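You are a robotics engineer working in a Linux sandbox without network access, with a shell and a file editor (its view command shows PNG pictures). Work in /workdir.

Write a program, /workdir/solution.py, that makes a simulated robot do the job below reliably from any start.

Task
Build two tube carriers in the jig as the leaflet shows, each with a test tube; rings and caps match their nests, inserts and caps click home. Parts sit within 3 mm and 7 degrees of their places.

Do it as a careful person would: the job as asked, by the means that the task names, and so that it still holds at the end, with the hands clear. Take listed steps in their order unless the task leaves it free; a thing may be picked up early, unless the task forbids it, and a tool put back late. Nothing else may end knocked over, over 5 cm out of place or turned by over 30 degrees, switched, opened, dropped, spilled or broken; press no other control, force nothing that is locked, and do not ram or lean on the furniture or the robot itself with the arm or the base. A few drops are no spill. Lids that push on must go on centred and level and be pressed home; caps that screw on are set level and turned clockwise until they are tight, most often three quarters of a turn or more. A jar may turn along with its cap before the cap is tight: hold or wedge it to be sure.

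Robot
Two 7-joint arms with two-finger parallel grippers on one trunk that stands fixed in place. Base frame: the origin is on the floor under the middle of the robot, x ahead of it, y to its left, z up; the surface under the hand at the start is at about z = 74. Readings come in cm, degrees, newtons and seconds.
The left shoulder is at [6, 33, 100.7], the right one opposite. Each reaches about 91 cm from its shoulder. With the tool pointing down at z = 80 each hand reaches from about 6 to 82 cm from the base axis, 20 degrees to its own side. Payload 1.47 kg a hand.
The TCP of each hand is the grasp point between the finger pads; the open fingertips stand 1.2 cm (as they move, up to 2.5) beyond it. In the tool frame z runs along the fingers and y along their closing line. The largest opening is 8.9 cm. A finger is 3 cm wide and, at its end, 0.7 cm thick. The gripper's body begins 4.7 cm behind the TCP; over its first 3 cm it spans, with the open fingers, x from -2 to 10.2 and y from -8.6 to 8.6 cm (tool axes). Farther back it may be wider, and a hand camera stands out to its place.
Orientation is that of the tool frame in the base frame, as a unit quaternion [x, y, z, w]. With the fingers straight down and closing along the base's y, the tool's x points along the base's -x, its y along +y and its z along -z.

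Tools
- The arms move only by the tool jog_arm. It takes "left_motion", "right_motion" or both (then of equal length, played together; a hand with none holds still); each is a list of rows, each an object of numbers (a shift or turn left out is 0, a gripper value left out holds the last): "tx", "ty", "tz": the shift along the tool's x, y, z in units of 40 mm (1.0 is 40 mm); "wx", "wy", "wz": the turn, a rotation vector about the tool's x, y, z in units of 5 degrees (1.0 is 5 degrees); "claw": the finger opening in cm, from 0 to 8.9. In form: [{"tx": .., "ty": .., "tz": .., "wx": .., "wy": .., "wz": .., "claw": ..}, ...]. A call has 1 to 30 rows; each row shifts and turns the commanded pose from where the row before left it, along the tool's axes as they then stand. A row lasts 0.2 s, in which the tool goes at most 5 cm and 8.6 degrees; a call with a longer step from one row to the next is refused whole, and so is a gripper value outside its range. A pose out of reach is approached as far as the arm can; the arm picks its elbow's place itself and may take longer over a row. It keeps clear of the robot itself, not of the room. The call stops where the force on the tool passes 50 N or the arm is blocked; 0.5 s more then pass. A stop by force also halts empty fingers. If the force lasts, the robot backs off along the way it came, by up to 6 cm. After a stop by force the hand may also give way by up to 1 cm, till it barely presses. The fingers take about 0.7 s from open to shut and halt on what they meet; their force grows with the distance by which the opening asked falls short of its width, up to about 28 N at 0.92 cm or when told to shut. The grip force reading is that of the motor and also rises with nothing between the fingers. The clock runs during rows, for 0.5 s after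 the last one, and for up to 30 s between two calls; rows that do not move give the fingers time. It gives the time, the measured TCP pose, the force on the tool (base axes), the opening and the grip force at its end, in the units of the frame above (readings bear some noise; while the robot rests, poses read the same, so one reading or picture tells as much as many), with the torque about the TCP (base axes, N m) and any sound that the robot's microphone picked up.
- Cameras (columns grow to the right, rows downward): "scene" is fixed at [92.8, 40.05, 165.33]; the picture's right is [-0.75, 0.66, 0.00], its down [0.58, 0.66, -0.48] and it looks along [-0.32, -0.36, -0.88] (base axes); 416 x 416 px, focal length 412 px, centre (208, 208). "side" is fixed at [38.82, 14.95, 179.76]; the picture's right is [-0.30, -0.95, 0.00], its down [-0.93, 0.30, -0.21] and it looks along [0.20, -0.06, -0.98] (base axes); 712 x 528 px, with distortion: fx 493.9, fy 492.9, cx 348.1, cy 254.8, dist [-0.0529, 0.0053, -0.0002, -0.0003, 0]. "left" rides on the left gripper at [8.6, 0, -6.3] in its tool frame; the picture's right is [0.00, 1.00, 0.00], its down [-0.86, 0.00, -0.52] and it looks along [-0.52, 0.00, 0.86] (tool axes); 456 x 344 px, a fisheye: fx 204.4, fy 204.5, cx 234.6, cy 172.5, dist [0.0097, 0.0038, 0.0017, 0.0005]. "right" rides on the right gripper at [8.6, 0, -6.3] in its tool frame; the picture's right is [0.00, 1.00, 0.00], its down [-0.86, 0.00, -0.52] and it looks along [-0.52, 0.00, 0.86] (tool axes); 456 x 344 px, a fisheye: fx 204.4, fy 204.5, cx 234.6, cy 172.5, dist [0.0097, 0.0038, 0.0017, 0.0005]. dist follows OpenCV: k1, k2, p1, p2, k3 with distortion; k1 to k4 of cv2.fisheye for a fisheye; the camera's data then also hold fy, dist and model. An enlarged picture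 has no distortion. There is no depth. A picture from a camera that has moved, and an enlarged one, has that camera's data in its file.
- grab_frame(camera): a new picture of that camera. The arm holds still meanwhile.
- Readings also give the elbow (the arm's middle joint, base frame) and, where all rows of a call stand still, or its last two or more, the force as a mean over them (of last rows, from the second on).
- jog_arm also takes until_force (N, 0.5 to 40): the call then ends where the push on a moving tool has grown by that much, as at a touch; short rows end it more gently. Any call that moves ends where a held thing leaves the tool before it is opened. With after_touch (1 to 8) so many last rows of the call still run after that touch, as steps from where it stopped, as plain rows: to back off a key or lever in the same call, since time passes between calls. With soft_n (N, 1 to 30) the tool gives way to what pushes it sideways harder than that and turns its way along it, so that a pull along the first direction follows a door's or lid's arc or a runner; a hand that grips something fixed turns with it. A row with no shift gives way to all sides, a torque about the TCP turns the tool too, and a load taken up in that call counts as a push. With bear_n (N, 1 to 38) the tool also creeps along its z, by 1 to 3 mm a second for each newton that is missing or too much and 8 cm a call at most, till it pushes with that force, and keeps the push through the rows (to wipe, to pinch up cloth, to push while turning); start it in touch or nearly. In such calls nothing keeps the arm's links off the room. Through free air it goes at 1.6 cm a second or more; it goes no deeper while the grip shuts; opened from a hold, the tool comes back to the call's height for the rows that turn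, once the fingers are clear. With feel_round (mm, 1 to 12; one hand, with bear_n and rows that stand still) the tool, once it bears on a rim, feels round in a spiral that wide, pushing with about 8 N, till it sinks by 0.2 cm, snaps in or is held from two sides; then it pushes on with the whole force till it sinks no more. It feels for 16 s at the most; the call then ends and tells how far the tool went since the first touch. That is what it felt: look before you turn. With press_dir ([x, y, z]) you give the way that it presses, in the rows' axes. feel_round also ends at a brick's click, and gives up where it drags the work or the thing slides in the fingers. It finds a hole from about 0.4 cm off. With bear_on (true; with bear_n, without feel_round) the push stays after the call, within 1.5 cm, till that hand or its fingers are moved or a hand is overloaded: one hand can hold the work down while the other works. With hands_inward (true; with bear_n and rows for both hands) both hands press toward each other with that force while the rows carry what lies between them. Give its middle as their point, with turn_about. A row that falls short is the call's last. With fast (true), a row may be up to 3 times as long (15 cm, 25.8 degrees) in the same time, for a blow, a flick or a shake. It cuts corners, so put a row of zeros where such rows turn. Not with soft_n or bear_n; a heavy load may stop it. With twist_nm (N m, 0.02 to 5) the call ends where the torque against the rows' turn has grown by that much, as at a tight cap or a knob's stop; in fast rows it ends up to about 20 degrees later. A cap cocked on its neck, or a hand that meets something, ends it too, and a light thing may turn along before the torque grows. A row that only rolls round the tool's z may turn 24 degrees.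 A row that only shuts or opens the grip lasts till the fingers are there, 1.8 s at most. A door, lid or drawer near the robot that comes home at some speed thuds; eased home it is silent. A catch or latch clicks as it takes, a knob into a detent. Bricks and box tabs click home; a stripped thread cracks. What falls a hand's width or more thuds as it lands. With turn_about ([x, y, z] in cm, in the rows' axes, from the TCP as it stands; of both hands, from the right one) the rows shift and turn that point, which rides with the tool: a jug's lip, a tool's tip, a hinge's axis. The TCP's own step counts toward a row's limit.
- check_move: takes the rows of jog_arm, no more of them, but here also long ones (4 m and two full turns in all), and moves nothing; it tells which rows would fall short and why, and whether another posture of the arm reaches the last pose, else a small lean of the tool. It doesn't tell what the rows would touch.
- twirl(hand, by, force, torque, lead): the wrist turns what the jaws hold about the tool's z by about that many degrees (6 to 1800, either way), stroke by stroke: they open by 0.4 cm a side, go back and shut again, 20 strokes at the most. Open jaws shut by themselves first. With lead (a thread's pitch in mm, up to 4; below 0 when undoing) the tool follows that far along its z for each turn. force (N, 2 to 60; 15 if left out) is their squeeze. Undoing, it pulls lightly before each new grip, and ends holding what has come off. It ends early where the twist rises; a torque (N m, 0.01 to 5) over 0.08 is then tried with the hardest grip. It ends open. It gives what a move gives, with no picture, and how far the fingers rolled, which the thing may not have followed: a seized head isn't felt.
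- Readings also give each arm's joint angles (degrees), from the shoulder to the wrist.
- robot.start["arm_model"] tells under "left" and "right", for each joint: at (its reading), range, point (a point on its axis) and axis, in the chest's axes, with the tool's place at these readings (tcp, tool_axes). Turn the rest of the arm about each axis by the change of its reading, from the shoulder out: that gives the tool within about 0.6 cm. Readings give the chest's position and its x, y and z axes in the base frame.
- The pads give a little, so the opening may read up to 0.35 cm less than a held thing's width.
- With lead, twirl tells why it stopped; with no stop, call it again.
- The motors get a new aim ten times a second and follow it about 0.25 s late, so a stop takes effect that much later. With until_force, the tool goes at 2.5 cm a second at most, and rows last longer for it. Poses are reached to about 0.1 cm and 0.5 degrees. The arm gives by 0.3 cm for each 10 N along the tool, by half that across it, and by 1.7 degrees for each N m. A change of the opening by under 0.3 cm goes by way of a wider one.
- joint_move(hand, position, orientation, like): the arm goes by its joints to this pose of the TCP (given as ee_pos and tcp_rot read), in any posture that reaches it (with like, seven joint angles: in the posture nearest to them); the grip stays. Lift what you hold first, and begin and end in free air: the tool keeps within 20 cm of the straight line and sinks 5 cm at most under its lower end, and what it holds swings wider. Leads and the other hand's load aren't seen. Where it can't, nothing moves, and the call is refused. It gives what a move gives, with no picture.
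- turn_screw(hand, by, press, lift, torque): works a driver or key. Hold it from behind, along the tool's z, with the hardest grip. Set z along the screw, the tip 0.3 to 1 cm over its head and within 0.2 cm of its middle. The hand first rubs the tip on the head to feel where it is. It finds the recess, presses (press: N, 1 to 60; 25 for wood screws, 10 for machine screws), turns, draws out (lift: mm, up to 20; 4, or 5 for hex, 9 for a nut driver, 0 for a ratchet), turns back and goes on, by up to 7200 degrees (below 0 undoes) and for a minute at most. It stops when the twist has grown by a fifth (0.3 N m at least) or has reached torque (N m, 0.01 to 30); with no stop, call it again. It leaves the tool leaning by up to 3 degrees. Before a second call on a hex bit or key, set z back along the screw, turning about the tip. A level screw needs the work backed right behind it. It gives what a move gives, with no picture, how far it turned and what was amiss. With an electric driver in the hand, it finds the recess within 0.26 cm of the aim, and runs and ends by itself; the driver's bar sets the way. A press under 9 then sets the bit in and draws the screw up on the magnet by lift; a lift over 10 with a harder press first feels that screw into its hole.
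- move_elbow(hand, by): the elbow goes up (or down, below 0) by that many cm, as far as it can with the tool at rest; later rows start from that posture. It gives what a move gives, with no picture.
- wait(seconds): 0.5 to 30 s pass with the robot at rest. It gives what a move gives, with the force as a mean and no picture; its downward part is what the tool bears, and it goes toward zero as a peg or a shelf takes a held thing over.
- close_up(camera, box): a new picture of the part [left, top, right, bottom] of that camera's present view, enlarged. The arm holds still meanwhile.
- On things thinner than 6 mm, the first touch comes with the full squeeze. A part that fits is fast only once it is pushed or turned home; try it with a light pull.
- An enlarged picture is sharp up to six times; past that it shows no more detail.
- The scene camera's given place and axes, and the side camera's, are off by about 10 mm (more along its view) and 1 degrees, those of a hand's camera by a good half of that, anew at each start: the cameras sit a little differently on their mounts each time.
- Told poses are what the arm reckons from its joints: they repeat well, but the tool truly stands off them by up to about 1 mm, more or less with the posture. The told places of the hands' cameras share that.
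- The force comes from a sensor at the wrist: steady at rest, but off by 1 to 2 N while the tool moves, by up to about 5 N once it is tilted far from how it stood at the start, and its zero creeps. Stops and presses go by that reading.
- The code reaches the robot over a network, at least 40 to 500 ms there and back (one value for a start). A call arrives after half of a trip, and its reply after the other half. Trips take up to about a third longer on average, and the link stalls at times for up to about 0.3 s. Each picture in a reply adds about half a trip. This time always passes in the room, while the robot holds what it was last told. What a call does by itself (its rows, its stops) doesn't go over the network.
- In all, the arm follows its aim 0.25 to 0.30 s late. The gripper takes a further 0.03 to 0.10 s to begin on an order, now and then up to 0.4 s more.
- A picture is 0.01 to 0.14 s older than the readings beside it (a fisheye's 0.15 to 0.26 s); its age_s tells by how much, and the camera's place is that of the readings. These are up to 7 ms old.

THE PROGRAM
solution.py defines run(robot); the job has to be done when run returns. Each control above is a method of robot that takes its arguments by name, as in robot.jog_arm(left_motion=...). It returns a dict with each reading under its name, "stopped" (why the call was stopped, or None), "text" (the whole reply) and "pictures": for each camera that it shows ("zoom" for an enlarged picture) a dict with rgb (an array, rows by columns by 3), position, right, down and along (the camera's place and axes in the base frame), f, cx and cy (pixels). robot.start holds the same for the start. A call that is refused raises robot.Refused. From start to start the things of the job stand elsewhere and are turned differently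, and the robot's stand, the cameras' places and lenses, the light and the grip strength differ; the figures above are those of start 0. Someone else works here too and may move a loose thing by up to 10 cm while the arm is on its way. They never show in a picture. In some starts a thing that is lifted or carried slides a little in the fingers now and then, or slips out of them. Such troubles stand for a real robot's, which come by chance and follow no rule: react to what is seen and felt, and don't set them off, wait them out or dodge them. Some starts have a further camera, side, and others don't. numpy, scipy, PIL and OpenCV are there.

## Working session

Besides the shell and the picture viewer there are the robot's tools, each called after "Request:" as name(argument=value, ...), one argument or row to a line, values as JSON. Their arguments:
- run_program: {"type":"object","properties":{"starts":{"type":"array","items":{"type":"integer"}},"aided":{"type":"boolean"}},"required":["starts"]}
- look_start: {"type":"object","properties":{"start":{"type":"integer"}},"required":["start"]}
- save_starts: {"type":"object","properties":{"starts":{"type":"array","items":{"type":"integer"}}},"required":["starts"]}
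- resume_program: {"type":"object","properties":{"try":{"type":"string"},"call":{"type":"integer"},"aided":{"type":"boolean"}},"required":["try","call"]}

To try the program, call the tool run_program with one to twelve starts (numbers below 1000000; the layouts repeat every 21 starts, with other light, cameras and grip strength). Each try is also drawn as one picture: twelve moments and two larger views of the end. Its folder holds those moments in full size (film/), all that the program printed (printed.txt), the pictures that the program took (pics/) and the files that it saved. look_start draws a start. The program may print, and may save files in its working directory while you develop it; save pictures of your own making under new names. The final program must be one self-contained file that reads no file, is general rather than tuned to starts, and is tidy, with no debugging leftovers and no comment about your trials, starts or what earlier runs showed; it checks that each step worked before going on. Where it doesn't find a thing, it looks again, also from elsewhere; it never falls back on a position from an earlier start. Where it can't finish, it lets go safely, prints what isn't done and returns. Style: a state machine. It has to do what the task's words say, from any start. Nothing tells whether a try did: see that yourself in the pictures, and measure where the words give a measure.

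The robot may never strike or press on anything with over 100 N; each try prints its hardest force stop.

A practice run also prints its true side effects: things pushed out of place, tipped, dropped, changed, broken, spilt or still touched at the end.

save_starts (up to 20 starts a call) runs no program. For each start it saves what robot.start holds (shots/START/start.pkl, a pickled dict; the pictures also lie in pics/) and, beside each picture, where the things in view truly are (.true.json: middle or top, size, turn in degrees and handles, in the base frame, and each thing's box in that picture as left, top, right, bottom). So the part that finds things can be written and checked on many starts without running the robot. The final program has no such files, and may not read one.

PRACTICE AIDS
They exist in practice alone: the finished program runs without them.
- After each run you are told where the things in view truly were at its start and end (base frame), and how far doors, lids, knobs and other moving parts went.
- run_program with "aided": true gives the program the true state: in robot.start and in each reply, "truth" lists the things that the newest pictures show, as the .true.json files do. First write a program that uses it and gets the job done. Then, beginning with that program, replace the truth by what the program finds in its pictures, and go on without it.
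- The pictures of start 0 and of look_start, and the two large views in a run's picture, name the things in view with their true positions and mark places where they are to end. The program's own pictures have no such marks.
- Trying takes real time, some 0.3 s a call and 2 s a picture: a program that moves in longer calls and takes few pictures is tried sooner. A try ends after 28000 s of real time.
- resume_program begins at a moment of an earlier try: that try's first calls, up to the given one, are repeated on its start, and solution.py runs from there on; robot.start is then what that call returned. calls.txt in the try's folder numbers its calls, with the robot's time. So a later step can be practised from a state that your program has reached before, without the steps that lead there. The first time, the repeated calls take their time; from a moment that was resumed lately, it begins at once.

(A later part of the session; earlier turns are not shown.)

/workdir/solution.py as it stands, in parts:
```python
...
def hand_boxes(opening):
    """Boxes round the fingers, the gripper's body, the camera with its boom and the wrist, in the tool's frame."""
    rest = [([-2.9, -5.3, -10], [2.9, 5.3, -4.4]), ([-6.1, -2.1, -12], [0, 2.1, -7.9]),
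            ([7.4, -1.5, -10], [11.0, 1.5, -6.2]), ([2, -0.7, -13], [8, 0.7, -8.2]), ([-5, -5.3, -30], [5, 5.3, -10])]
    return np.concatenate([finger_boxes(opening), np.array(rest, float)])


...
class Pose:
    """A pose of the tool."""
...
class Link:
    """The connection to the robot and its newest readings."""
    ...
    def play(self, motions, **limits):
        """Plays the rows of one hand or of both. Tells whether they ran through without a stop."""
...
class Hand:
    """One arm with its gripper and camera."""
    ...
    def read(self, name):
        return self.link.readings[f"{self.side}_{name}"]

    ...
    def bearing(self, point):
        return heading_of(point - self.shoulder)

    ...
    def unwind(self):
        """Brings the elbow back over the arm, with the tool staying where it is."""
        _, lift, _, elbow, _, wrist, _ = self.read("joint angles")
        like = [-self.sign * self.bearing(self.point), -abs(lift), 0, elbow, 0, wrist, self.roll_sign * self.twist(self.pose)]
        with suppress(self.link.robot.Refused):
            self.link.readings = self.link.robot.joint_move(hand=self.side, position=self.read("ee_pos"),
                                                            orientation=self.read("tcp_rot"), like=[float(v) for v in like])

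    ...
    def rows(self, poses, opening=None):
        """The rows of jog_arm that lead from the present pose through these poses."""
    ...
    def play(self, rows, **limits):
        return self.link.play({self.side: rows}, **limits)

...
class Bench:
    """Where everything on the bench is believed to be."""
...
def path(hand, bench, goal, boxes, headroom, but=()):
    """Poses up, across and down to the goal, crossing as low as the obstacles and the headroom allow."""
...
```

Request:
run_program(
  starts=[3,9,13,6],
)

```text
start 3: the program ran to its end; ended at 602 s after 246 calls; force stops 0; side effects: none; picture: runs/013_start3/film.png
truly, at the start (base frame, cm): carrier jig middle [57.5, 2.0, 75.0], turned -90.0 degrees; carrier foot middle [63.9, 24.2, 75.3], turned -151.0 degrees; ballast ring middle [65.3, 50.6, 74.4], turned -63.0 degrees; carrier body middle [44.1, 29.5, 75.8], turned -48.0 degrees; marker ring middle [47.0, -6.7, 74.5], turned -20.0 degrees; empty test tube middle [44.1, 6.0, 77.8], turned -25.0 degrees; carrier foot middle [50.9, 23.3, 75.3], turned 91.0 degrees; ballast ring middle [72.7, 29.0, 74.4], turned 35.0 degrees; carrier body middle [67.1, 9.2, 75.8], turned 15.0 degrees; marker ring middle [37.5, 11.9, 74.5], turned -151.0 degrees; empty test tube middle [65.0, -9.4, 77.8], turned -126.0 degrees; carrier insert middle [59.7, -25.2, 76.2], turned -166.0 degrees; test tube cap middle [42.1, 0.3, 74.8], turned -152.0 degrees; carrier insert middle [68.6, -22.5, 75.8], turned 172.0 degrees; test tube cap middle [46.4, -24.3, 74.8], turned 36.0 degrees; ring and tube tray middle [57.5, -20.5, 75.4], turned -90.0 degrees
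truly, at the end (base frame, cm): carrier jig middle [57.5, 2.0, 75.0], turned -90.0 degrees; carrier foot middle [57.7, 6.0, 76.5], turned 180.0 degrees; ballast ring middle [57.8, 6.0, 77.0], turned -103.0 degrees; carrier body middle [57.8, 6.0, 78.4], turned -72.0 degrees; marker ring middle [57.8, 6.0, 77.1], turned 7.0 degrees; empty test tube middle [57.6, 6.1, 81.5], turned -24.0 degrees; carrier foot middle [57.7, -1.9, 76.5], turned 60.0 degrees; ballast ring middle [57.7, -1.9, 77.0], turned 13.0 degrees; carrier body middle [57.6, -1.9, 78.4], turned 34.0 degrees; marker ring middle [57.7, -1.9, 77.1], turned 166.0 degrees; empty test tube middle [57.5, -2.0, 81.5], turned -117.0 degrees; carrier insert middle [57.7, -1.9, 79.2], turned -94.0 degrees; test tube cap middle [57.7, 6.1, 85.0], turned -145.0 degrees; carrier insert middle [57.7, 6.0, 79.2], turned -141.0 degrees; test tube cap middle [57.1, -2.2, 85.0], turned 62.0 degrees; carrier parts tray middle [57.5, 24.5, 74.5], turned -90.0 degrees

start 9: the program ran to its end; ended at 542 s after 240 calls; force stops 1, the hardest at 50 N; side effects: none; picture: runs/013_start9/film.png
truly, at the start (base frame, cm): carrier jig middle [57.5, -13.0, 75.0], turned -90.0 degrees; carrier foot middle [44.7, 2.6, 74.9], turned -143.0 degrees; ballast ring middle [38.9, -11.9, 74.4], turned -22.0 degrees; carrier body middle [64.1, 31.5, 75.8], turned -20.0 degrees; marker ring middle [40.1, -31.5, 74.5], turned -132.0 degrees; empty test tube middle [66.7, -52.5, 77.8], turned -71.0 degrees; carrier foot middle [57.1, 34.9, 74.9], turned -31.0 degrees; ballast ring middle [65.2, -15.1, 74.4], turned -32.0 degrees; carrier body middle [39.2, -5.9, 75.8], turned -105.0 degrees; marker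 ring middle [61.7, -49.8, 74.5], turned -93.0 degrees; empty test tube middle [46.1, -21.6, 77.8], turned 6.0 degrees; carrier insert middle [38.0, -23.0, 75.8], turned 171.0 degrees; test tube cap middle [38.4, -41.1, 74.8], turned -67.0 degrees; carrier insert middle [46.6, -28.9, 75.8], turned -34.0 degrees; test tube cap middle [54.6, -26.8, 75.2], turned -93.0 degrees; ring and tube tray middle [57.5, -35.5, 75.4], turned -90.0 degrees
truly, at the end (base frame, cm): carrier jig middle [57.5, -13.0, 75.0], turned -90.0 degrees; carrier foot middle [57.7, -17.0, 76.5], turned -132.0 degrees; ballast ring middle [57.8, -9.0, 77.0], turned 1.0 degrees; carrier body middle [57.8, -8.9, 78.4], turned -67.0 degrees; marker ring middle [57.8, -9.0, 77.1], turned -118.0 degrees; empty test tube middle [57.8, -16.9, 81.5], turned -54.0 degrees; carrier foot middle [57.8, -9.0, 76.5], turned -80.0 degrees; ballast ring middle [57.7, -17.0, 77.0], turned -14.0 degrees; carrier body middle [57.7, -17.0, 78.4], turned -131.0 degrees; marker ring middle [57.7, -17.0, 77.1], turned -14.0 degrees; empty test tube middle [57.9, -8.9, 81.6], turned 16.0 degrees; carrier insert middle [57.8, -8.9, 79.3], turned 166.0 degrees; test tube cap middle [57.9, -8.9, 85.1], turned -38.0 degrees; carrier insert middle [57.7, -17.0, 79.2], turned -57.0 degrees; test tube cap middle [58.2, -16.7, 85.0], turned 175.0 degrees; ring and tube tray middle [57.5, -35.5, 75.4], turned -90.0 degrees

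start 13: the program ran to its end; ended at 298 s after 84 calls; force stops 0; side effects: tc foot1 is still touched; picture: runs/013_start13/film.png
truly, at the start (base frame, cm): carrier jig middle [57.5, -8.0, 75.0], turned -90.0 degrees; carrier foot middle [42.6, 21.3, 74.9], turned 61.0 degrees; ballast ring middle [56.7, 14.2, 74.8], turned -90.0 degrees; carrier body middle [36.3, 17.7, 75.8], turned 7.0 degrees; marker ring middle [51.7, -33.0, 74.9], turned -76.0 degrees; empty test tube middle [40.1, -25.9, 77.8], turned -167.0 degrees; carrier foot middle [54.3, 22.8, 75.3], turned -24.0 degrees; ballast ring middle [53.3, 28.8, 74.4], turned -7.0 degrees; carrier body middle [40.0, -1.8, 75.8], turned 59.0 degrees; marker ring middle [44.6, -25.7, 74.5], turned 171.0 degrees; empty test tube middle [56.7, -40.0, 78.2], turned 41.0 degrees; carrier insert middle [42.9, -18.9, 75.8], turned 108.0 degrees; test tube cap middle [60.0, -37.2, 75.2], turned 3.0 degrees; carrier insert middle [43.3, -41.3, 75.8], turned -175.0 degrees; test tube cap middle [48.8, -7.8, 74.8], turned -158.0 degrees; ring and tube tray middle [57.5, -30.5, 75.4], turned -90.0 degrees
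truly, at the end (base frame, cm): carrier jig middle [57.5, -8.0, 75.0], turned -90.0 degrees; carrier foot middle [57.6, -3.9, 76.5], turned 44.0 degrees; ballast ring middle [56.7, 14.2, 74.8], turned -90.0 degrees; carrier body middle [36.3, 17.7, 75.8], turned 7.0 degrees; marker ring middle [51.7, -33.0, 74.9], turned -76.0 degrees; empty test tube middle [40.1, -25.9, 77.8], turned -167.0 degrees; carrier foot middle [29.8, 42.9, 97.4], turned 91.0 degrees; ballast ring middle [53.3, 28.8, 74.4], turned -7.0 degrees; carrier body middle [40.0, -1.8, 75.8], turned 59.0 degrees; marker ring middle [44.6, -25.7, 74.5], turned 171.0 degrees; empty test tube middle [56.7, -40.0, 78.2], turned 41.0 degrees; carrier insert middle [42.9, -18.9, 75.8], turned 108.0 degrees; test tube cap middle [60.0, -37.2, 75.2], turned 3.0 degrees; carrier insert middle [43.3, -41.3, 75.8], turned -175.0 degrees; test tube cap middle [48.8, -7.8, 74.8], turned -158.0 degrees; ring and tube tray middle [57.5, -30.5, 75.4], turned -90.0 degrees

start 6: the program ran to its end; ended at 488 s after 155 calls; force stops 0; side effects: tc foot0 is still touched; picture: runs/013_start6/film.png
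truly, at the start (base frame, cm): carrier jig middle [59.4, -2.5, 75.0], turned -101.0 degrees; carrier foot middle [50.7, 20.1, 75.3], turned -105.0 degrees; ballast ring middle [68.2, -3.4, 74.4], turned 12.0 degrees; carrier body middle [44.9, 49.1, 75.8], turned -1.0 degrees; marker ring middle [48.7, 1.6, 74.5], turned 105.0 degrees; empty test tube middle [62.8, -20.6, 78.2], turned -83.0 degrees; carrier foot middle [52.5, 33.7, 74.9], turned -37.0 degrees; ballast ring middle [52.5, 26.4, 74.8], turned 135.0 degrees; carrier body middle [76.4, 31.1, 75.8], turned -167.0 degrees; marker ring middle [36.5, -23.0, 74.5], turned 147.0 degrees; empty test tube middle [71.7, -32.8, 77.8], turned -3.0 degrees; carrier insert middle [59.8, -31.0, 76.2], turned -61.0 degrees; test tube cap middle [50.3, -10.9, 74.8], turned -29.0 degrees; carrier insert middle [52.3, -17.9, 76.2], turned 60.0 degrees; test tube cap middle [49.2, -33.6, 75.2], turned -164.0 degrees; ring and tube tray middle [57.5, -25.5, 75.4], turned -90.0 degrees
truly, at the end (base frame, cm): carrier jig middle [59.3, -2.5, 75.0], turned -101.0 degrees; carrier foot middle [58.0, -5.3, 77.0], turned -135.0 degrees; ballast ring middle [68.2, -3.4, 74.4], turned 12.0 degrees; carrier body middle [44.9, 49.1, 75.8], turned -1.0 degrees; marker ring middle [48.7, 1.6, 74.5], turned 105.0 degrees; empty test tube middle [62.8, -20.6, 78.2], turned -83.0 degrees; carrier foot middle [60.3, 1.4, 76.5], turned -68.0 degrees; ballast ring middle [52.5, 26.4, 74.8], turned 135.0 degrees; carrier body middle [76.4, 31.1, 75.8], turned -167.0 degrees; marker ring middle [36.5, -23.0, 74.5], turned 147.0 degrees; empty test tube middle [71.7, -32.8, 77.8], turned -3.0 degrees; carrier insert middle [59.8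, -31.0, 76.2], turned -61.0 degrees; test tube cap middle [50.3, -10.9, 74.8], turned -29.0 degrees; carrier insert middle [52.3, -17.9, 76.2], turned 60.0 degrees; test tube cap middle [49.2, -33.6, 75.2], turned -164.0 degrees; ring and tube tray middle [57.5, -25.5, 75.4], turned -90.0 degrees
```

```bash
cd /workdir; grep -v '   search' runs/013_start3/log.txt | sed 's/np.float64//g' | awk '/CHOOSE>INSPECT.*insert/{f=1} f' | grep -v "err \[" | grep -v '^GRASP\|^CARRY\|^SEAT' | cut -c1-260
```

```text
CHOOSE>INSPECT t374 cpu1 j3 34 red insert yellow right cost 0.1 at [68.6,-22.4,74.0] ax [-0.0,0.0,1.0] tw -20 tilt 0 op 1.5 put tw -0 tilt 0 nest True 
INSPECT>GRASP t379 cpu0 j3 23 o025 q0.83 v1.0 d[-0.09,0.04,0.03] a0.0 
ALIGN>SEAT t389 cpu1 j3 34 o026 q0.79 v0.9 d[0.01,0.02,-0.05] a0.7 | q0.67 v0.9 d[-0.01,0.28,0.0] a0.1 
     {'until_force': 7} rel [-0.09,0.27,-0.02] F [-0.6,-0.4,0.6] w 2.59 TOUCH19 {'heard': 'snap', 'txt': ['heard: snap']}
     {'until_force': 10} rel [-0.13,0.26,-0.02] F [-0.5,-0.8,0.8] w 2.59 TOUCH10 
     {'until_force': 15} rel [-0.14,0.24,-0.04] F [-0.6,-1.7,0.8] w 2.55 TOUCH13 
     {'until_force': 20} rel [-0.32,0.21,-0.21] F [5.4,-2.2,19.1] w 2.55  
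     {'until_force': 28} rel [-0.4,0.21,-0.22] F [16.3,-0.9,42.1] w 2.55  
     {} rel [-0.32,0.3,-0.26] F [-0.5,-0.4,-0.1] w 3.59  {'heard': 'pop', 'txt': ['heard: pop']}
CHECK>CHOOSE t416 cpu0 j3 33 o027 q0.89 v0.8 d[-0.21,0.23,0.02] a0.1 
CHOOSE>INSPECT t416 cpu0 j3 33 red insert blue right cost 0.4 at [59.7,-25.1,74.4] ax [0.0,0.0,1.0] tw -50 tilt 0 op 1.5 put tw -0 tilt -0 nest True 
INSPECT>GRASP t421 cpu0 j3 18 o028 q0.91 v1.0 d[-0.13,-0.01,0.01] a0.0 
ALIGN>SEAT t431 cpu1 j3 34 o029 q0.82 v1.0 d[-0.01,0.03,-0.04] a0.8 | q0.70 v0.8 d[-0.01,0.1,0.0] a0.1 
     {'until_force': 7} rel [-0.08,0.07,0.01] F [-0.4,-0.2,0.5] w 2.66 TOUCH19 {'heard': 'snap', 'txt': ['heard: snap']}
     {'until_force': 10} rel [-0.07,0.09,0.0] F [-0.2,-0.8,0.8] w 2.66 TOUCH8 
     {'until_force': 15} rel [-0.06,0.11,-0.02] F [0.8,-0.2,0.4] w 2.66 TOUCH12 
     {'until_force': 20} rel [-0.17,0.09,-0.19] F [-0.7,-0.3,0.4] w 2.66 TOUCH17 
     {'until_force': 28} rel [-0.28,0.08,-0.22] F [8.1,1.1,24.5] w 2.66  
     {} rel [-0.2,0.08,-0.19] F [-0.6,0.1,-0.4] w 3.59  
CHECK>CHOOSE t457 cpu0 j3 31 o030 q0.88 v0.8 d[-0.07,0.03,0.07] a0.1 
CHOOSE>INSPECT t457 cpu1 j3 31 white tube yellow left cost 0.0 at [44.0,6.0,74.0] ax [0.0,-0.0,1.0] tw 0 tilt 0 op 1.5 put tw 0 tilt -0 nest True 
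INSPECT>GRASP t466 cpu0 j3 -83 o031 q0.74 v1.0 d[0.01,0.01,0.02] a0.0 
ALIGN>SEAT t475 cpu0 j3 -88 o032 q0.71 v0.9 d[0.02,0.03,0.02] a0.5 | q0.66 v0.8 d[-0.24,0.09,0.0] a0.0 
     {'until_force': 7} rel [-0.25,0.12,0.02] F [0.2,0.2,1.0] w 1.26 TOUCH21 {'heard': 'snap', 'txt': ['heard: snap']}
     {} rel [-0.29,0.15,-0.01] F [0.2,0.0,-0.3] w 2.26  
CHECK>CHOOSE t485 cpu0 j3 -88 o033 q0.81 v0.8 d[-0.2,0.1,0.11] a0.4 
CHOOSE>INSPECT t485 cpu0 j3 -88 white tube blue right cost 0.0 at [64.9,-9.3,74.0] ax [-0.0,0.0,1.0] tw 0 tilt 0 op 1.5 put tw -0 tilt 0 nest True 
INSPECT>GRASP t493 cpu0 j3 26 o034 q0.65 v1.0 d[-0.06,0.06,-0.01] a0.0 
ALIGN>SEAT t501 cpu0 j3 32 o035 q0.65 v0.9 d[0.07,0.03,-0.01] a1.1 | q0.75 v0.8 d[0.03,0.03,0.0] a0.0 
     {'until_force': 7} rel [-0.06,0.02,-0.04] F [-0.3,0.3,0.7] w 1.26 TOUCH21 
     {} rel [0.1,0.07,-0.04] F [-0.2,-0.1,0.0] w 2.26  
CHECK>CHOOSE t513 cpu0 j3 31 o036 q0.88 v0.8 d[0.02,-0.02,0.02] a0.8 
CHOOSE>INSPECT t513 cpu0 j3 31 yellow cap yellow left cost 0.0 at [42.0,0.3,74.0] ax [-0.0,0.0,1.0] tw 0 tilt 0 op 1.5 put tw -0 tilt 0 nest True 
INSPECT>GRASP t522 cpu0 j3 -94 o037 q0.89 v1.0 d[-0.06,-0.04,-0.01] a0.0 
ALIGN>SEAT t531 cpu0 j3 -92 o038 q0.79 v0.8 d[0.06,0.11,-0.01] a0.6 | q0.74 v0.8 d[-0.13,0.14,0.01] a0.1 
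     {'until_force': 7} rel [-0.17,0.2,0.34] F [0.5,0.1,1.4] w 1.63 TOUCH11 {'heard': 'snap', 'txt': ['heard: snap']}
     {'until_force': 10} rel [-0.18,0.15,0.33] F [0.3,0.6,1.9] w 1.63 TOUCH10 
     {'until_force': 15} rel [-0.24,0.21,0.32] F [0.1,0.7,1.9] w 1.63 TOUCH14 
     {'until_force': 20} rel [-0.43,0.29,0.27] F [0.7,0.0,2.6] w 1.63 TOUCH17 {'heard': 'pop', 'txt': ['heard: pop']}
     {'until_force': 28} rel [-0.84,0.41,-0.0] F [0.8,-0.5,21.6] w 1.63  
     {} rel [-0.77,0.34,0.03] F [0.3,0.5,-0.6] w 2.66  {'heard': 'snap', 'txt': ['heard: snap']}
CHECK>CHOOSE t555 cpu0 j3 -94 o039 q0.92 v1.0 d[0.05,0.14,0.36] a0.3 
CHOOSE>INSPECT t555 cpu1 j3 -94 blue cap blue right cost 1.0 at [46.3,-24.3,74.0] ax [-0.0,0.0,1.0] tw -10 tilt 0 op 1.5 put tw -0 tilt 0 nest True 
INSPECT>GRASP t563 cpu0 j3 23 o040 q0.72 v1.0 d[-0.17,-0.13,-0.05] a0.0 
ALIGN>SEAT t572 cpu0 j3 31 o041 q0.86 v0.9 d[-0.0,-0.03,-0.05] a0.1 | q0.83 v0.7 d[0.01,-0.05,0.0] a0.7 
     {'until_force': 7} rel [-0.16,-0.04,0.26] F [-0.2,0.3,1.5] w 1.7 TOUCH13 {'heard': 'snap', 'txt': ['heard: snap']}
     {'until_force': 10} rel [-0.09,-0.04,0.26] F [-0.4,0.3,1.4] w 1.7 TOUCH10 
     {'until_force': 15} rel [-0.49,-0.06,0.11] F [-0.1,-0.0,2.2] w 1.63 TOUCH16 
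     {'until_force': 20} rel [-1.1,-0.06,-0.05] F [0.1,0.5,17.3] w 1.63  {'heard': 'pop', 'txt': ['heard: pop']}
     {'until_force': 28} rel [-1.38,-0.11,-1.04] F [-1.0,0.7,26.6] w 1.63  
     {} rel [-1.38,-0.11,-0.93] F [-0.7,-0.0,-0.1] w 2.63  {'heard': 'snap', 'txt': ['heard: snap']}
CHECK>CHOOSE t597 cpu0 j3 30 o042 q0.73 v1.0 d[0.71,0.0,0.28] a3.7 
CHOOSE>FINISH t597 cpu0 j3 30  
FINISH>DONE t602 cpu0 j3 1  
```

```bash
cd /workdir && grep -v '   search' runs/013_start9/log.txt | sed 's/np.float64//g' | awk '/CHOOSE>INSPECT.*insert/{f=1} f' | grep -v "err \[" | grep -v '^GRASP\|^CARRY\|^SEAT\|^INSPECT>GRASP\|^CHOOSE' | sed "s/, 'txt': \['heard: [a-z, ]*'\]//" | cut -c1-200; echo; for s in 3 9; do grep -v '   search' runs/013_start$s/log.txt | awk '/CHOOSE>INSPECT.*insert/{exit} 1' | grep 'heard\|feel_round' | cut -c1-250; done
```

```text
ALIGN>SEAT t347 cpu1 j3 39 o026 q0.83 v0.9 d[0.01,-0.06,0.05] a0.6 | q0.60 v0.8 d[0.05,0.11,0.02] a0.1 
     {'until_force': 7} rel [0.03,-0.01,0.11] F [-0.6,-1.1,0.7] w 2.63 TOUCH20 {'heard': 'snap'}
     {'until_force': 10} rel [0.02,0.02,0.11] F [-0.5,-2.0,0.8] w 2.63 TOUCH8 
     {'until_force': 15} rel [-0.07,0.03,-0.03] F [-0.6,-2.0,0.7] w 2.63 TOUCH12 
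     {'until_force': 20} rel [-0.09,0.0,-0.05] F [0.2,-1.7,1.8] w 2.59 TOUCH14 
     {'until_force': 28} rel [-0.23,-0.0,-0.1] F [8.3,-2.3,26.2] w 2.59  
     {} rel [-0.14,0.03,-0.07] F [-0.2,0.1,0.2] w 3.59  
CHECK>CHOOSE t371 cpu0 j3 36 o027 q0.90 v0.8 d[-0.09,-0.0,0.15] a0.4 
ALIGN>SEAT t384 cpu1 j3 39 o029 q0.82 v0.9 d[0.02,-0.1,0.04] a0.2 | q0.61 v0.8 d[-0.08,0.1,0.02] a0.1 
     {'until_force': 7} rel [-0.13,0.04,0.12] F [-0.3,-0.1,1.4] w 2.59 TOUCH20 {'heard': 'snap'}
     {'until_force': 10} rel [-0.17,0.05,0.11] F [0.4,-0.1,1.5] w 2.59 TOUCH8 
     {'until_force': 15} rel [-0.21,0.05,-0.03] F [0.3,-1.1,2.1] w 2.55 TOUCH13 
     {'until_force': 20} rel [-0.21,0.05,-0.05] F [0.3,-1.5,2.9] w 2.55 TOUCH14 
     {'until_force': 28} rel [-0.2,0.02,-0.09] F [-0.1,-0.5,1.6] w 2.55 stopped in row 14 (right hand): the force on the tool passed its limit at 50 N (the readings are from after the stop); the comma
     {} rel [-0.31,0.03,-0.11] F [-0.1,-0.1,-0.1] w 3.59  {'stops so far': '1, the hardest at 50 N', 'txt': ['stops so far: 1, the hardest at 50 N']}
CHECK>CHOOSE t406 cpu0 j3 37 o030 q0.87 v0.8 d[0.01,-0.01,0.08] a0.3 
     {} rel [-0.03,-0.07,4.4] F [0.0,-0.2,0.4] w 1.18  {'stops so far': '1, the hardest at 50 N', 'txt': ['stops so far: 1, the hardest at 50 N']}
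ALIGN>SEAT t422 cpu0 j3 0 o032 q0.68 v0.8 d[0.1,0.07,0.02] a0.6 | q0.57 v0.8 d[-0.08,0.12,0.0] a0.0 
     {} rel [-0.06,0.2,3.55] F [-0.1,-0.2,0.6] w 1.18  {'stops so far': '1, the hardest at 50 N', 'txt': ['stops so far: 1, the hardest at 50 N']}
     {} rel [-0.03,0.09,3.44] F [-0.2,-0.1,0.3] w 1.18  {'stops so far': '1, the hardest at 50 N', 'txt': ['stops so far: 1, the hardest at 50 N']}
     {'until_force': 7} rel [-0.24,0.13,0.01] F [-0.0,-0.1,1.3] w 1.18 TOUCH21 {'stops so far': '1, the hardest at 50 N', 'txt': ['stops so far: 1, the hardest at 50 N']}
     {} rel [-0.09,0.14,0.04] F [0.1,-0.1,0.2] w 2.18  {'stops so far': '1, the hardest at 50 N', 'txt': ['stops so far: 1, the hardest at 50 N']}
CHECK>CHOOSE t432 cpu0 j3 1 o033 q0.75 v0.8 d[-0.19,0.18,0.22] a0.6 
     {} rel [-0.06,-0.06,4.27] F [-0.3,-0.2,0.1] w 1.26  {'stops so far': '1, the hardest at 50 N', 'txt': ['stops so far: 1, the hardest at 50 N']}
ALIGN>SEAT t448 cpu1 j3 33 o035 q0.73 v0.9 d[-0.02,-0.0,0.01] a0.6 | q0.71 v0.8 d[0.09,0.01,0.01] a0.0 
     {} rel [0.09,0.01,3.52] F [-0.1,-0.1,-0.1] w 1.26  {'stops so far': '1, the hardest at 50 N', 'txt': ['stops so far: 1, the hardest at 50 N']}
     {} rel [0.03,0.1,3.42] F [-0.0,-0.1,0.0] w 1.26  {'stops so far': '1, the hardest at 50 N', 'txt': ['stops so far: 1, the hardest at 50 N']}
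     {'until_force': 7} rel [0.04,0.06,0.0] F [-0.2,0.1,0.4] w 1.26 TOUCH21 {'stops so far': '1, the hardest at 50 N', 'txt': ['stops so far: 1, the hardest at 50 N']}
     {} rel [0.08,0.06,-0.01] F [-0.2,-0.0,-0.2] w 2.26  {'stops so far': '1, the hardest at 50 N', 'txt': ['stops so far: 1, the hardest at 50 N']}
CHECK>CHOOSE t458 cpu0 j3 32 o036 q0.79 v0.8 d[0.17,0.01,0.11] a0.6 
     {} rel [0.53,0.09,2.5] F [-0.3,-0.1,-0.1] w 1.7  {'stops so far': '1, the hardest at 50 N', 'txt': ['stops so far: 1, the hardest at 50 N']}
ALIGN>SEAT t473 cpu0 j3 36 o038 q0.92 v0.8 d[0.0,-0.09,0.01] a0.4 | q0.75 v0.8 d[0.0,0.08,0.01] a0.3 
     {} rel [-0.02,0.09,1.82] F [-0.2,-0.1,0.1] w 1.7  {'stops so far': '1, the hardest at 50 N', 'txt': ['stops so far: 1, the hardest at 50 N']}
     {} rel [0.06,-0.0,1.7] F [-0.2,-0.0,-0.2] w 1.7  {'stops so far': '1, the hardest at 50 N', 'txt': ['stops so far: 1, the hardest at 50 N']}
     {'until_force': 7} rel [-0.04,-0.02,0.38] F [-0.5,0.2,1.2] w 1.7 TOUCH12 {'heard': 'snap', 'stops so far': '1, the hardest at 50 N', 'txt': ['heard: snap', 'stops so far: 1, the hardest at 50 N']
     {'until_force': 10} rel [-0.22,-0.02,0.33] F [-0.1,-0.0,2.1] w 1.7 TOUCH11 {'stops so far': '1, the hardest at 50 N', 'txt': ['stops so far: 1, the hardest at 50 N']}
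     {'until_force': 15} rel [-0.4,-0.09,0.04] F [0.1,0.2,2.2] w 1.63 TOUCH17 {'stops so far': '1, the hardest at 50 N', 'txt': ['stops so far: 1, the hardest at 50 N']}
     {'until_force': 20} rel [-0.95,-0.14,-0.12] F [0.3,-0.0,2.4] w 1.63 TOUCH17 {'heard': 'pop', 'stops so far': '1, the hardest at 50 N', 'txt': ['heard: pop', 'stops so far: 1, the hardest at 50 N'
     {'until_force': 28} rel [-1.57,-0.15,-0.36] F [0.9,-0.3,21.9] w 1.63  {'heard': 'snap', 'stops so far': '1, the hardest at 50 N', 'txt': ['heard: snap', 'stops so far: 1, the hardest at 50 N']}
     {} rel [-1.53,-0.09,-0.17] F [-0.1,-0.0,-0.2] w 2.66  {'heard': 'pop', 'stops so far': '1, the hardest at 50 N', 'txt': ['heard: pop', 'stops so far: 1, the hardest at 50 N']}
CHECK>CHOOSE t497 cpu0 j3 34 o039 q0.94 v1.0 d[0.21,-0.09,0.47] a3.7 
     {} rel [0.01,-0.01,2.58] F [-0.2,-0.0,-0.2] w 1.78  {'stops so far': '1, the hardest at 50 N', 'txt': ['stops so far: 1, the hardest at 50 N']}
ALIGN>SEAT t514 cpu0 j3 33 o041 q0.90 v1.0 d[0.08,-0.06,0.07] a0.6 | q0.73 v0.8 d[0.21,0.02,0.01] a0.2 
     {} rel [0.19,0.04,1.73] F [-0.3,-0.3,-0.2] w 1.78  {'stops so far': '1, the hardest at 50 N', 'txt': ['stops so far: 1, the hardest at 50 N']}
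     {} rel [0.22,-0.0,1.62] F [-0.2,-0.0,-0.2] w 1.78  {'stops so far': '1, the hardest at 50 N', 'txt': ['stops so far: 1, the hardest at 50 N']}
     {'until_force': 7} rel [0.1,-0.06,0.37] F [-0.8,0.2,1.2] w 1.78 TOUCH11 {'heard': 'snap', 'stops so far': '1, the hardest at 50 N', 'txt': ['heard: snap', 'stops so far: 1, the hardest at 50 N']}
     {'until_force': 10} rel [-0.04,-0.03,0.36] F [-0.9,-0.0,1.8] w 1.78 TOUCH10 {'stops so far': '1, the hardest at 50 N', 'txt': ['stops so far: 1, the hardest at 50 N']}
     {'until_force': 15} rel [-0.18,-0.07,-0.34] F [-1.2,0.1,14.1] w 1.78  {'stops so far': '1, the hardest at 50 N', 'txt': ['stops so far: 1, the hardest at 50 N']}
     {'until_force': 20} rel [-0.29,-0.03,-1.82] F [-1.0,0.0,16.1] w 1.63  {'stops so far': '1, the hardest at 50 N', 'txt': ['stops so far: 1, the hardest at 50 N']}
     {'until_force': 28} rel [-0.35,-0.06,-3.15] F [-0.6,0.8,19.4] w 1.59  {'stops so far': '1, the hardest at 50 N', 'txt': ['stops so far: 1, the hardest at 50 N']}
     {} rel [-0.32,-0.09,-3.11] F [-0.1,-0.1,-0.1] w 2.66  {'stops so far': '1, the hardest at 50 N', 'txt': ['stops so far: 1, the hardest at 50 N']}
CHECK>CHOOSE t538 cpu0 j3 34 o042 q0.92 v1.0 d[-0.33,-0.15,0.32] a5.4 
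FINISH>DONE t542 cpu0 j3 7  

     {'bear_n': 10, 'feel_round': 3} rel [0.17,0.24,0.0] F [-1.1,0.4,0.1] w 1.18 stopped in row 3 (left hand): it sank and bears again, or is held from two sides; the commanded pose is now the measured one {'the left tool went since the first touch':
```

View /workdir/runs/013_start3/film.png

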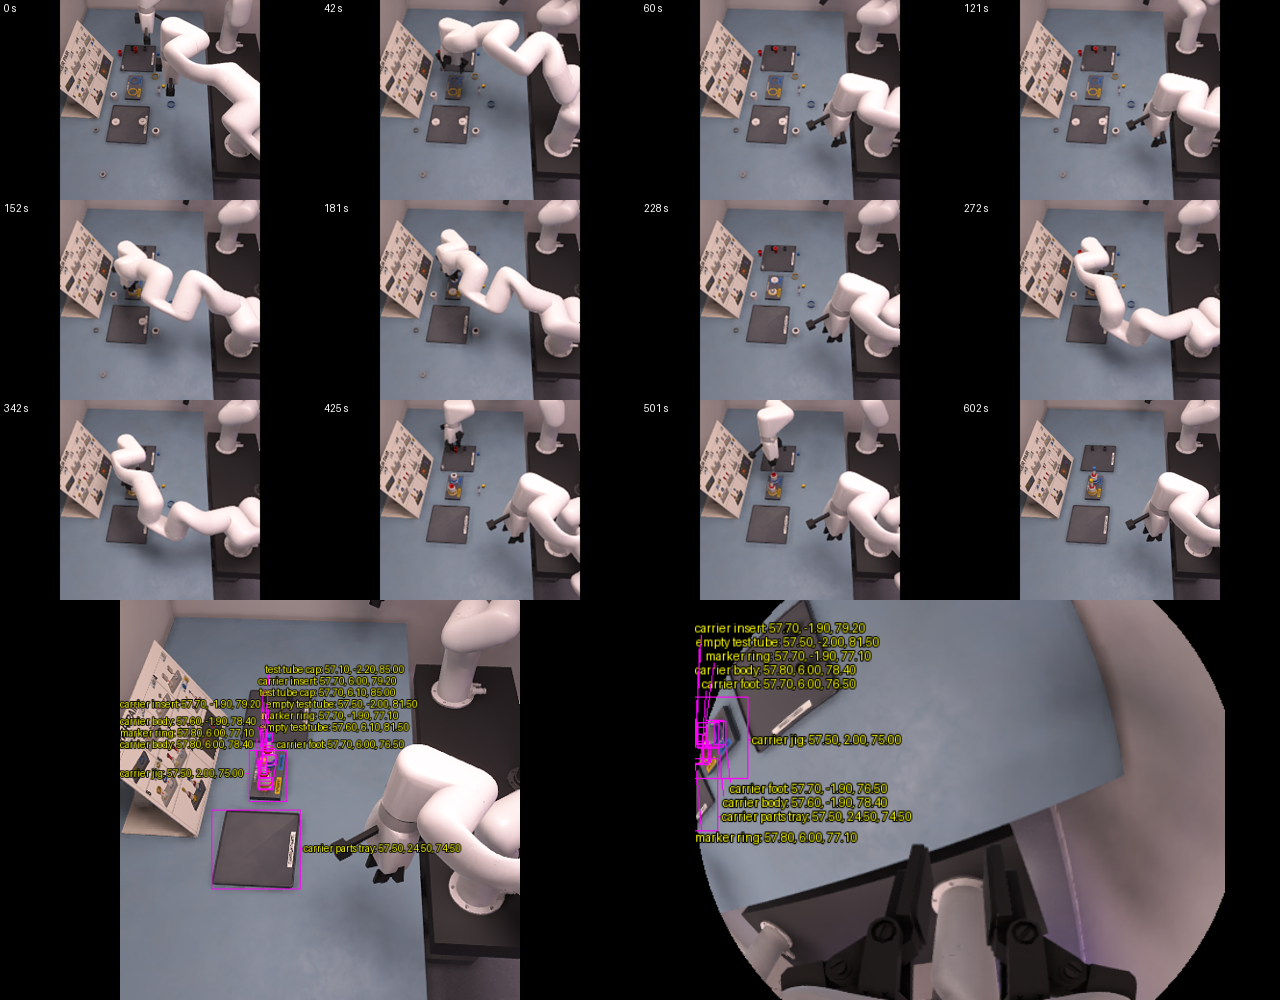

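```bash
cd /workdir; grep -v '   search' runs/013_start13/log.txt | sed 's/np.float64//g' | cut -c1-250 | head -40; echo;  grep -v '   search' runs/013_start6/log.txt | sed 's/np.float64//g' | cut -c1-250 | head -48
```

```text
SURVEY>CALIBRATE t12 cpu15 j3 25  
CALIBRATE>SEARCH t81 cpu34 j3 35 [-0.19,-0.33,0.13][-0.31,-0.35,0.32] [0.54,0.95,-1.43][0.08,-0.65,0.03][57.81,-3.98,75.7] [57.78,-11.97,75.7] 
     {}  F [0.2,0.4,0.2] w 8.88  
SEARCH>SURVEY t191 cpu176 j3 -45 missing {('tube', 'white'): 1} holders 2 
SURVEY>SEARCH t212 cpu0 j3 -8  
SEARCH>CHOOSE t228 cpu20 j3 -10 missing {} holders 2 
CHOOSE>INSPECT t228 cpu3 j3 -10 white foot yellow left cost 0.9 at [42.5,21.4,74.0] ax [-0.0,-0.0,1.0] tw 0 tilt 0 op 1.5 put tw 0 tilt 0 nest True 
INSPECT>GRASP t246 cpu1 j3 -88 o001 q0.56 v1.0 d[-0.15,-0.07,0.02] a0.0 
     {'until_force': 6} err [-0.02,0.01,0.07] F [0.1,0.3,0.2] w 2.65  
     {} err [-0.03,0.01,0.08] F [0.2,0.4,0.1] w 1.16  
GRASP>CARRY t251 cpu0 j3 -117  
CARRY>ALIGN t255 cpu0 j3 -122  
ALIGN>SEAT t255 cpu1 j3 -122 o002 q0.58 v0.7 d[0.08,0.01,0.02] a0.5 | q0.56 v1.0 d[0.05,-0.04,0.03] a0.1 
     {'until_force': 7} rel [0.01,-0.0,0.27] F [0.4,0.0,0.5] w 1.16 TOUCH7 
     {'bear_n': 10, 'feel_round': 3} rel [0.25,-0.08,-0.1] F [-1.1,0.3,0.5] w 1.16 stopped in row 3 (left hand): it sank and bears again, or is held from two sides; the commanded pose is now the measured one {'the left tool went since the first touch
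     {'until_force': 5} rel [0.24,-0.07,-0.1] F [-0.0,0.2,0.8] w 1.16 TOUCH4 
     {} rel [0.26,-0.07,-0.1] F [0.2,0.3,0.2] w 2.19  
SEAT>CHECK t273 cpu0 j3 -112  
CHECK>CHOOSE t273 cpu0 j3 -112 o003 q0.79 v1.0 d[0.13,-0.04,0.2] a0.7 
CHOOSE>INSPECT t273 cpu2 j3 -112 white foot blue left cost 2.4 at [54.3,22.8,74.4] ax [0.0,0.0,1.0] tw -79 tilt 0 op 1.5 put tw -0 tilt -0 nest True 
INSPECT>GRASP t285 cpu1 j3 -90 o004 q0.49 v1.0 d[0.15,-0.05,0.01] a0.0 
     {'until_force': 6} err [-0.04,0.09,0.03] F [-0.4,0.3,0.0] w 2.67  
     {} err [-0.05,0.08,0.03] F [-0.3,0.2,0.1] w 1.19  
GRASP>CARRY t289 cpu0 j3 -94  
     {} rel [5.31,-2.29,3.06] F [-0.1,0.5,0.3] w 1.19  {'txt': ['left hand out of reach, approached as far as the arm can: row 12 (row 12: joint 1 at its end (1 is at the shoulder); short by 1.6 cm and 2.0 degrees)']}
     {} rel [5.28,-2.28,3.09] F [-0.0,0.3,-0.2] w 1.19  {'txt': ['left hand out of reach, approached as far as the arm can: row 1 (row 1: joint 1 at its end (1 is at the shoulder); short by 1.6 cm and 2.0 degrees)']}
     {} rel [5.28,-2.32,3.09] F [-0.1,0.4,0.0] w 1.19  {'txt': ['left hand out of reach, approached as far as the arm can: row 1 (row 1: joint 1 at its end (1 is at the shoulder); short by 1.7 cm and 3.0 degrees)']}
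CARRY>FINISH t294 cpu0 j3 -91  the way with the white foot is blocked
FINISH>DONE t298 cpu0 j3 -2  the way with the white foot is blocked

SURVEY>CALIBRATE t14 cpu16 j3 10  
CALIBRATE>SEARCH t86 cpu34 j3 59 [0.29,0.2,0.22][-0.27,-0.06,0.08] [-0.33,0.1,-0.01][0.21,0.61,-0.19][60.31,1.34,75.7] [58.83,-6.53,75.7] 
SEARCH>SURVEY t205 cpu164 j3 -87 missing {('tube', 'white'): 1} holders 2 
SURVEY>SEARCH t223 cpu0 j3 -24  
SEARCH>CHOOSE t240 cpu17 j3 42 missing {} holders 2 
CHOOSE>INSPECT t240 cpu3 j3 42 white foot yellow left cost 1.1 at [52.7,33.7,74.0] ax [0.0,0.0,1.0] tw 0 tilt 0 op 1.5 put tw 0 tilt -0 nest True 
INSPECT>GRASP t255 cpu1 j3 -93 o001 q0.52 v1.0 d[0.17,-0.05,0.03] a0.0 
     {'until_force': 6} err [0.04,0.04,-0.01] F [0.3,0.3,0.1] w 2.64  
     {} err [0.04,0.04,0.02] F [-0.1,0.2,0.8] w 1.21  
GRASP>CARRY t260 cpu0 j3 -98  
CARRY>ALIGN t263 cpu0 j3 -99  
ALIGN>SEAT t263 cpu1 j3 -99 o002 q0.62 v0.7 d[0.05,-0.04,0.02] a1.7 | q0.80 v1.0 d[-0.17,-0.17,-0.0] a0.0 
     {'until_force': 7} rel [-0.16,-0.21,0.36] F [0.9,-0.1,0.3] w 1.21 TOUCH6 
     {'bear_n': 10, 'feel_round': 3} rel [0.21,-0.09,-0.06] F [0.2,0.5,0.2] w 1.21 stopped in row 3 (left hand): it sank and bears again, or is held from two sides; the commanded pose is now the measured one {'the left tool went since the first touch
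     {'until_force': 5} rel [0.18,-0.09,-0.06] F [-0.1,0.2,0.3] w 1.21 TOUCH4 
     {} rel [0.18,-0.09,-0.06] F [0.3,0.3,0.0] w 2.16  
SEAT>CHECK t283 cpu0 j3 -101  
CHECK>CHOOSE t283 cpu0 j3 -101 o003 q0.82 v0.9 d[0.01,-0.09,0.12] a0.1 
CHOOSE>INSPECT t283 cpu2 j3 -101 white foot blue left cost 1.9 at [50.9,20.1,74.4] ax [-0.0,-0.0,1.0] tw 10 tilt 0 op 1.5 put tw 0 tilt -0 nest True 
INSPECT>GRASP t293 cpu1 j3 -91 o004 q0.48 v1.0 d[0.16,-0.04,0.02] a0.0 
     {'until_force': 6} err [-0.0,0.02,0.02] F [0.4,0.0,0.1] w 2.68  
     {} err [-0.0,0.01,0.04] F [0.5,0.2,0.2] w 1.21  
GRASP>CARRY t298 cpu0 j3 -96  
CARRY>ALIGN t301 cpu0 j3 -100  
ALIGN>SEAT t301 cpu1 j3 -100 o005 q0.62 v0.4 d[0.15,-0.02,0.03] a1.5 | q0.69 v1.0 d[0.02,-0.1,0.03] a0.1 
     {} rel [1.92,-0.09,3.13] F [0.1,0.3,-0.4] w 1.21  {'txt': ['left hand out of reach, approached as far as the arm can: row 2 (row 2: joint 1 at its end (1 is at the shoulder); short by 1.2 cm and 0.0 degrees)']}
     {} rel [1.81,-0.26,3.1] F [0.3,0.2,0.0] w 1.21  {'txt': ['left hand out of reach, approached as far as the arm can: row 1 (row 1: joint 1 at its end (1 is at the shoulder); short by 0.8 cm and 0.0 degrees)']}
     {'until_force': 7} rel [1.8,-0.24,0.45] F [-0.1,0.2,0.8] w 1.21 TOUCH18 
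     {'bear_n': 10, 'feel_round': 3} rel [1.56,-0.5,0.37] F [5.5,0.6,8.2] w 1.21  {'the left tool went since the first touch': [0.37, 0.08, -0.05], 'txt': ['left hand out of reach, approached as far as the arm can: row 3 (row 3: joint 1 at its end (1
     {'until_force': 5} rel [1.55,-0.51,0.37] F [0.5,0.6,0.4] w 1.21 TOUCH4 
     {} rel [1.54,-0.52,0.38] F [0.1,0.2,0.3] w 2.16  
     {} err [7.16,-25.81,1.67] F [0.2,0.4,0.5] w 2.16  {'txt': ['left hand out of reach, approached as far as the arm can: row 1 (row 1: joint 1 at its end (1 is at the shoulder); short by 0.9 cm and 0.0 degrees)']}
SEAT>CHECK t329 cpu0 j3 -92  
CHECK>CHOOSE t329 cpu0 j3 -92 o006 q0.24 v0.7 d[-0.28,-0.09,0.13] a1.2 
CHOOSE>INSPECT t329 cpu3 j3 -92 steel ballast ring yellow right cost 1.7 at [68.2,-3.4,74.0] ax [0.0,0.0,1.0] tw -70 tilt 0 op 1.5 put tw -0 tilt -0 nest True 
     {} err [-9.62,-2.29,2.96] F [0.2,0.3,0.4] w 2.16  {'txt': ['left hand out of reach, approached as far as the arm can: row 1 (row 1: joint 1 at its end (1 is at the shoulder); short by 1.4 cm and 0.0 degrees)']}
     {} err [-11.83,-12.23,12.69] F [0.2,-0.3,0.7] w 4.05  {'txt': ['right hand out of reach, approached as far as the arm can: row 11 (row 11: the arm would meet the other arm; short by 3.2 cm and 1.0 degrees)']}
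INSPECT>CHOOSE t337 cpu0 j3 111  
CHOOSE>INSPECT t337 cpu3 j3 111 steel ballast ring yellow right cost 1.7 at [68.2,-3.4,74.0] ax [0.0,0.0,1.0] tw -70 tilt 0 op 1.5 put tw -0 tilt -0 nest True 
     {} err [-9.61,-2.27,2.96] F [-0.0,0.2,0.6] w 2.16  {'txt': ['left hand out of reach, approached as far as the arm can: row 1 (row 1: joint 1 at its end (1 is at the shoulder); short by 1.4 cm and 0.0 degrees)']}
     {} err [-11.26,-11.65,13.15] F [0.1,-0.3,0.2] w 4.05  {'txt': ['right hand out of reach, approached as far as the arm can: row 11 (row 11: the arm would meet the other arm; short by 2.3 cm and 1.0 degrees)']}
INSPECT>CHOOSE t348 cpu0 j3 114  
CHOOSE>INSPECT t348 cpu3 j3 114 steel ballast ring yellow right cost 1.7 at [68.2,-3.4,74.0] ax [0.0,0.0,1.0] tw -70 tilt 0 op 1.5 put tw -0 tilt -0 nest True 
     {} err [-9.62,-2.29,2.96] F [-0.1,-0.1,0.3] w 2.2  {'txt': ['left hand out of reach, approached as far as the arm can: row 1 (row 1: joint 1 at its end (1 is at the shoulder); short by 1.4 cm and 0.0 degrees)']}
     {} err [-11.0,-11.46,13.16] F [-0.3,-0.3,0.4] w 4.05  {'txt': ['right hand out of reach, approached as far as the arm can: row 11 (row 11: the arm would meet the other arm; short by 2.0 cm and 1.0 degrees)']}
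INSPECT>CHOOSE t359 cpu0 j3 118  
CHOOSE>INSPECT t359 cpu3 j3 118 steel ballast ring yellow right cost 1.7 at [68.2,-3.4,74.0] ax [0.0,0.0,1.0] tw -70 tilt 0 op 1.5 put tw -0 tilt -0 nest True 
     {} err [-9.62,-2.3,2.96] F [0.0,0.3,0.4] w 2.2  {'txt': ['left hand out of reach, approached as far as the arm can: row 1 (row 1: joint 1 at its end (1 is at the shoulder); short by 1.4 cm and 0.0 degrees)']}
```

```bash
cd /workdir && cat > e8.py <<'E'


def run(robot):
    link=Link(robot)
    H={s:Hand(link,s) for s in('left','right')}
    def show(h,tag=''):
        r=link.readings
        print(h.side[0],tag,np.round(h.point).astype(int).tolist(),np.round(h.read('joint angles')).astype(int).tolist(),np.round(h.read('elbow')).astype(int).tolist(),'SHORT' if 'out of reach' in r['text'] else '')
    def at(h,x,y,z,tw=0,tilt=0):
        p=np.array([x,y*h.sign,z],float)
        return Pose(p,h.bearing(p)+180+tw*h.sign,tilt)
    def go(h,g,n=30,tag=''):
        R=h.rows(path(h,Bench(),g,hand_boxes(4),9))
        for i in range(0,len(R),n):
            h.play(R[i:i+n]);show(h,tag)
    L,R=H['left'],H['right']
    show(L,'start');show(R,'start')
    go(R,at(R,30,43,100,0,-10));
    for h in(L,R):
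        go(h,at(h,30,43,100,0,-10),tag='park');h.unwind();show(h,'unw')
        go(h,at(h,42.5,10,86),30,'whole')
        go(h,at(h,30,43,100,0,-10),tag='park');h.unwind();show(h,'unw')
        go(h,at(h,42.5,10,86),3,'steps')
        go(h,at(h,30,43,100,0,-10),tag='park')
E
cat src/*.py e8.py > solution.py
```

```text
(no output)
```

Request:
run_program(
  starts=[13],
)

```text
start 13: the program ran to its end; ended at 47 s after 21 calls; force stops 0; side effects: none; picture: runs/014_start13/film.png
truly, at the start (base frame, cm): carrier jig middle [57.5, -8.0, 75.0], turned -90.0 degrees; carrier foot middle [42.6, 21.3, 74.9], turned 61.0 degrees; ballast ring middle [56.7, 14.2, 74.8], turned -90.0 degrees; carrier body middle [36.3, 17.7, 75.8], turned 7.0 degrees; marker ring middle [51.7, -33.0, 74.9], turned -76.0 degrees; empty test tube middle [40.1, -25.9, 77.8], turned -167.0 degrees; carrier foot middle [54.3, 22.8, 75.3], turned -24.0 degrees; ballast ring middle [53.3, 28.8, 74.4], turned -7.0 degrees; carrier body middle [40.0, -1.8, 75.8], turned 59.0 degrees; marker ring middle [44.6, -25.7, 74.5], turned 171.0 degrees; empty test tube middle [56.7, -40.0, 78.2], turned 41.0 degrees; carrier insert middle [42.9, -18.9, 75.8], turned 108.0 degrees; test tube cap middle [60.0, -37.2, 75.2], turned 3.0 degrees; carrier insert middle [43.3, -41.3, 75.8], turned -175.0 degrees; test tube cap middle [48.8, -7.8, 74.8], turned -158.0 degrees; ring and tube tray middle [57.5, -30.5, 75.4], turned -90.0 degrees
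truly, at the end (base frame, cm): carrier jig middle [57.5, -8.0, 75.0], turned -90.0 degrees; carrier foot middle [42.6, 21.3, 74.9], turned 61.0 degrees; ballast ring middle [56.7, 14.2, 74.8], turned -90.0 degrees; carrier body middle [36.3, 17.7, 75.8], turned 7.0 degrees; marker ring middle [51.7, -33.0, 74.9], turned -76.0 degrees; empty test tube middle [40.1, -25.9, 77.8], turned -167.0 degrees; carrier foot middle [54.3, 22.8, 75.3], turned -24.0 degrees; ballast ring middle [53.3, 28.8, 74.4], turned -7.0 degrees; carrier body middle [40.0, -1.8, 75.8], turned 59.0 degrees; marker ring middle [44.6, -25.7, 74.5], turned 171.0 degrees; empty test tube middle [56.7, -40.0, 78.2], turned 41.0 degrees; carrier insert middle [42.9, -18.9, 75.8], turned 108.0 degrees; test tube cap middle [60.0, -37.2, 75.2], turned 3.0 degrees; carrier insert middle [43.3, -41.3, 75.8], turned -175.0 degrees; test tube cap middle [48.8, -7.8, 74.8], turned -158.0 degrees; ring and tube tray middle [57.5, -30.5, 75.4], turned -90.0 degrees
l start [37, 12, 108] [61, -22, -22, 118, -8, 83, -138] [5, 39, 130] 
r start [46, -25, 101] [88, -35, -63, 121, -31, 79, -142] [10, -48, 126] 
r  [30, -43, 100] [3, -58, -19, 155, -19, 73, 19] [-16, -36, 120] 
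l park [30, 43, 100] [-13, -55, -7, 156, -7, 69, 7] [-15, 29, 122] 
l unw [30, 43, 100] [-22, -55, 0, 156, -1, 69, 1] [-13, 25, 122] 
l whole [42, 10, 86] [5, 2, 27, 134, -1, 44, 1] [11, 30, 130] 
l park [30, 43, 100] [-22, -55, -1, 156, -1, 69, 0] [-14, 25, 122] 
l unw [30, 43, 100] [-22, -55, -1, 156, -1, 69, 1] [-13, 25, 122] 
l steps [33, 35, 97] [-11, -49, 7, 158, 5, 64, 1] [-12, 29, 124] 
l steps [37, 25, 92] [-1, -32, 15, 154, 10, 53, 0] [-5, 31, 128] 
l steps [41, 15, 88] [3, -11, 24, 143, 6, 45, -1] [5, 31, 130] 
l steps [43, 10, 86] [5, 1, 27, 134, -1, 44, 0] [11, 30, 130] 
l park [30, 43, 100] [-22, -55, -1, 156, -1, 69, 1] [-14, 25, 122] 
r park [30, -43, 100] [3, -58, -19, 155, -19, 73, 19] [-16, -36, 120] 
r unw [30, -43, 100] [-26, -55, 3, 156, 2, 69, -2] [-13, -24, 122] 
r whole [43, -10, 86] [-1, 2, 33, 134, -2, 44, 1] [11, -30, 130] 
r park [30, -43, 100] [-26, -54, 2, 156, 2, 69, -2] [-13, -24, 122] 
r unw [30, -43, 100] [-22, -54, 0, 156, 0, 69, 0] [-13, -25, 122] 
r steps [33, -35, 97] [-12, -49, 7, 158, 6, 63, 0] [-12, -29, 124] 
r steps [37, -25, 92] [-2, -32, 16, 154, 10, 53, -1] [-5, -31, 128] 
r steps [41, -15, 88] [2, -10, 25, 142, 6, 46, -1] [5, -31, 130] 
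r steps [43, -10, 86] [4, 2, 28, 134, -1, 44, 1] [11, -30, 130] 
r park [30, -43, 100] [-22, -54, 0, 156, 0, 68, 0] [-13, -25, 122]
```

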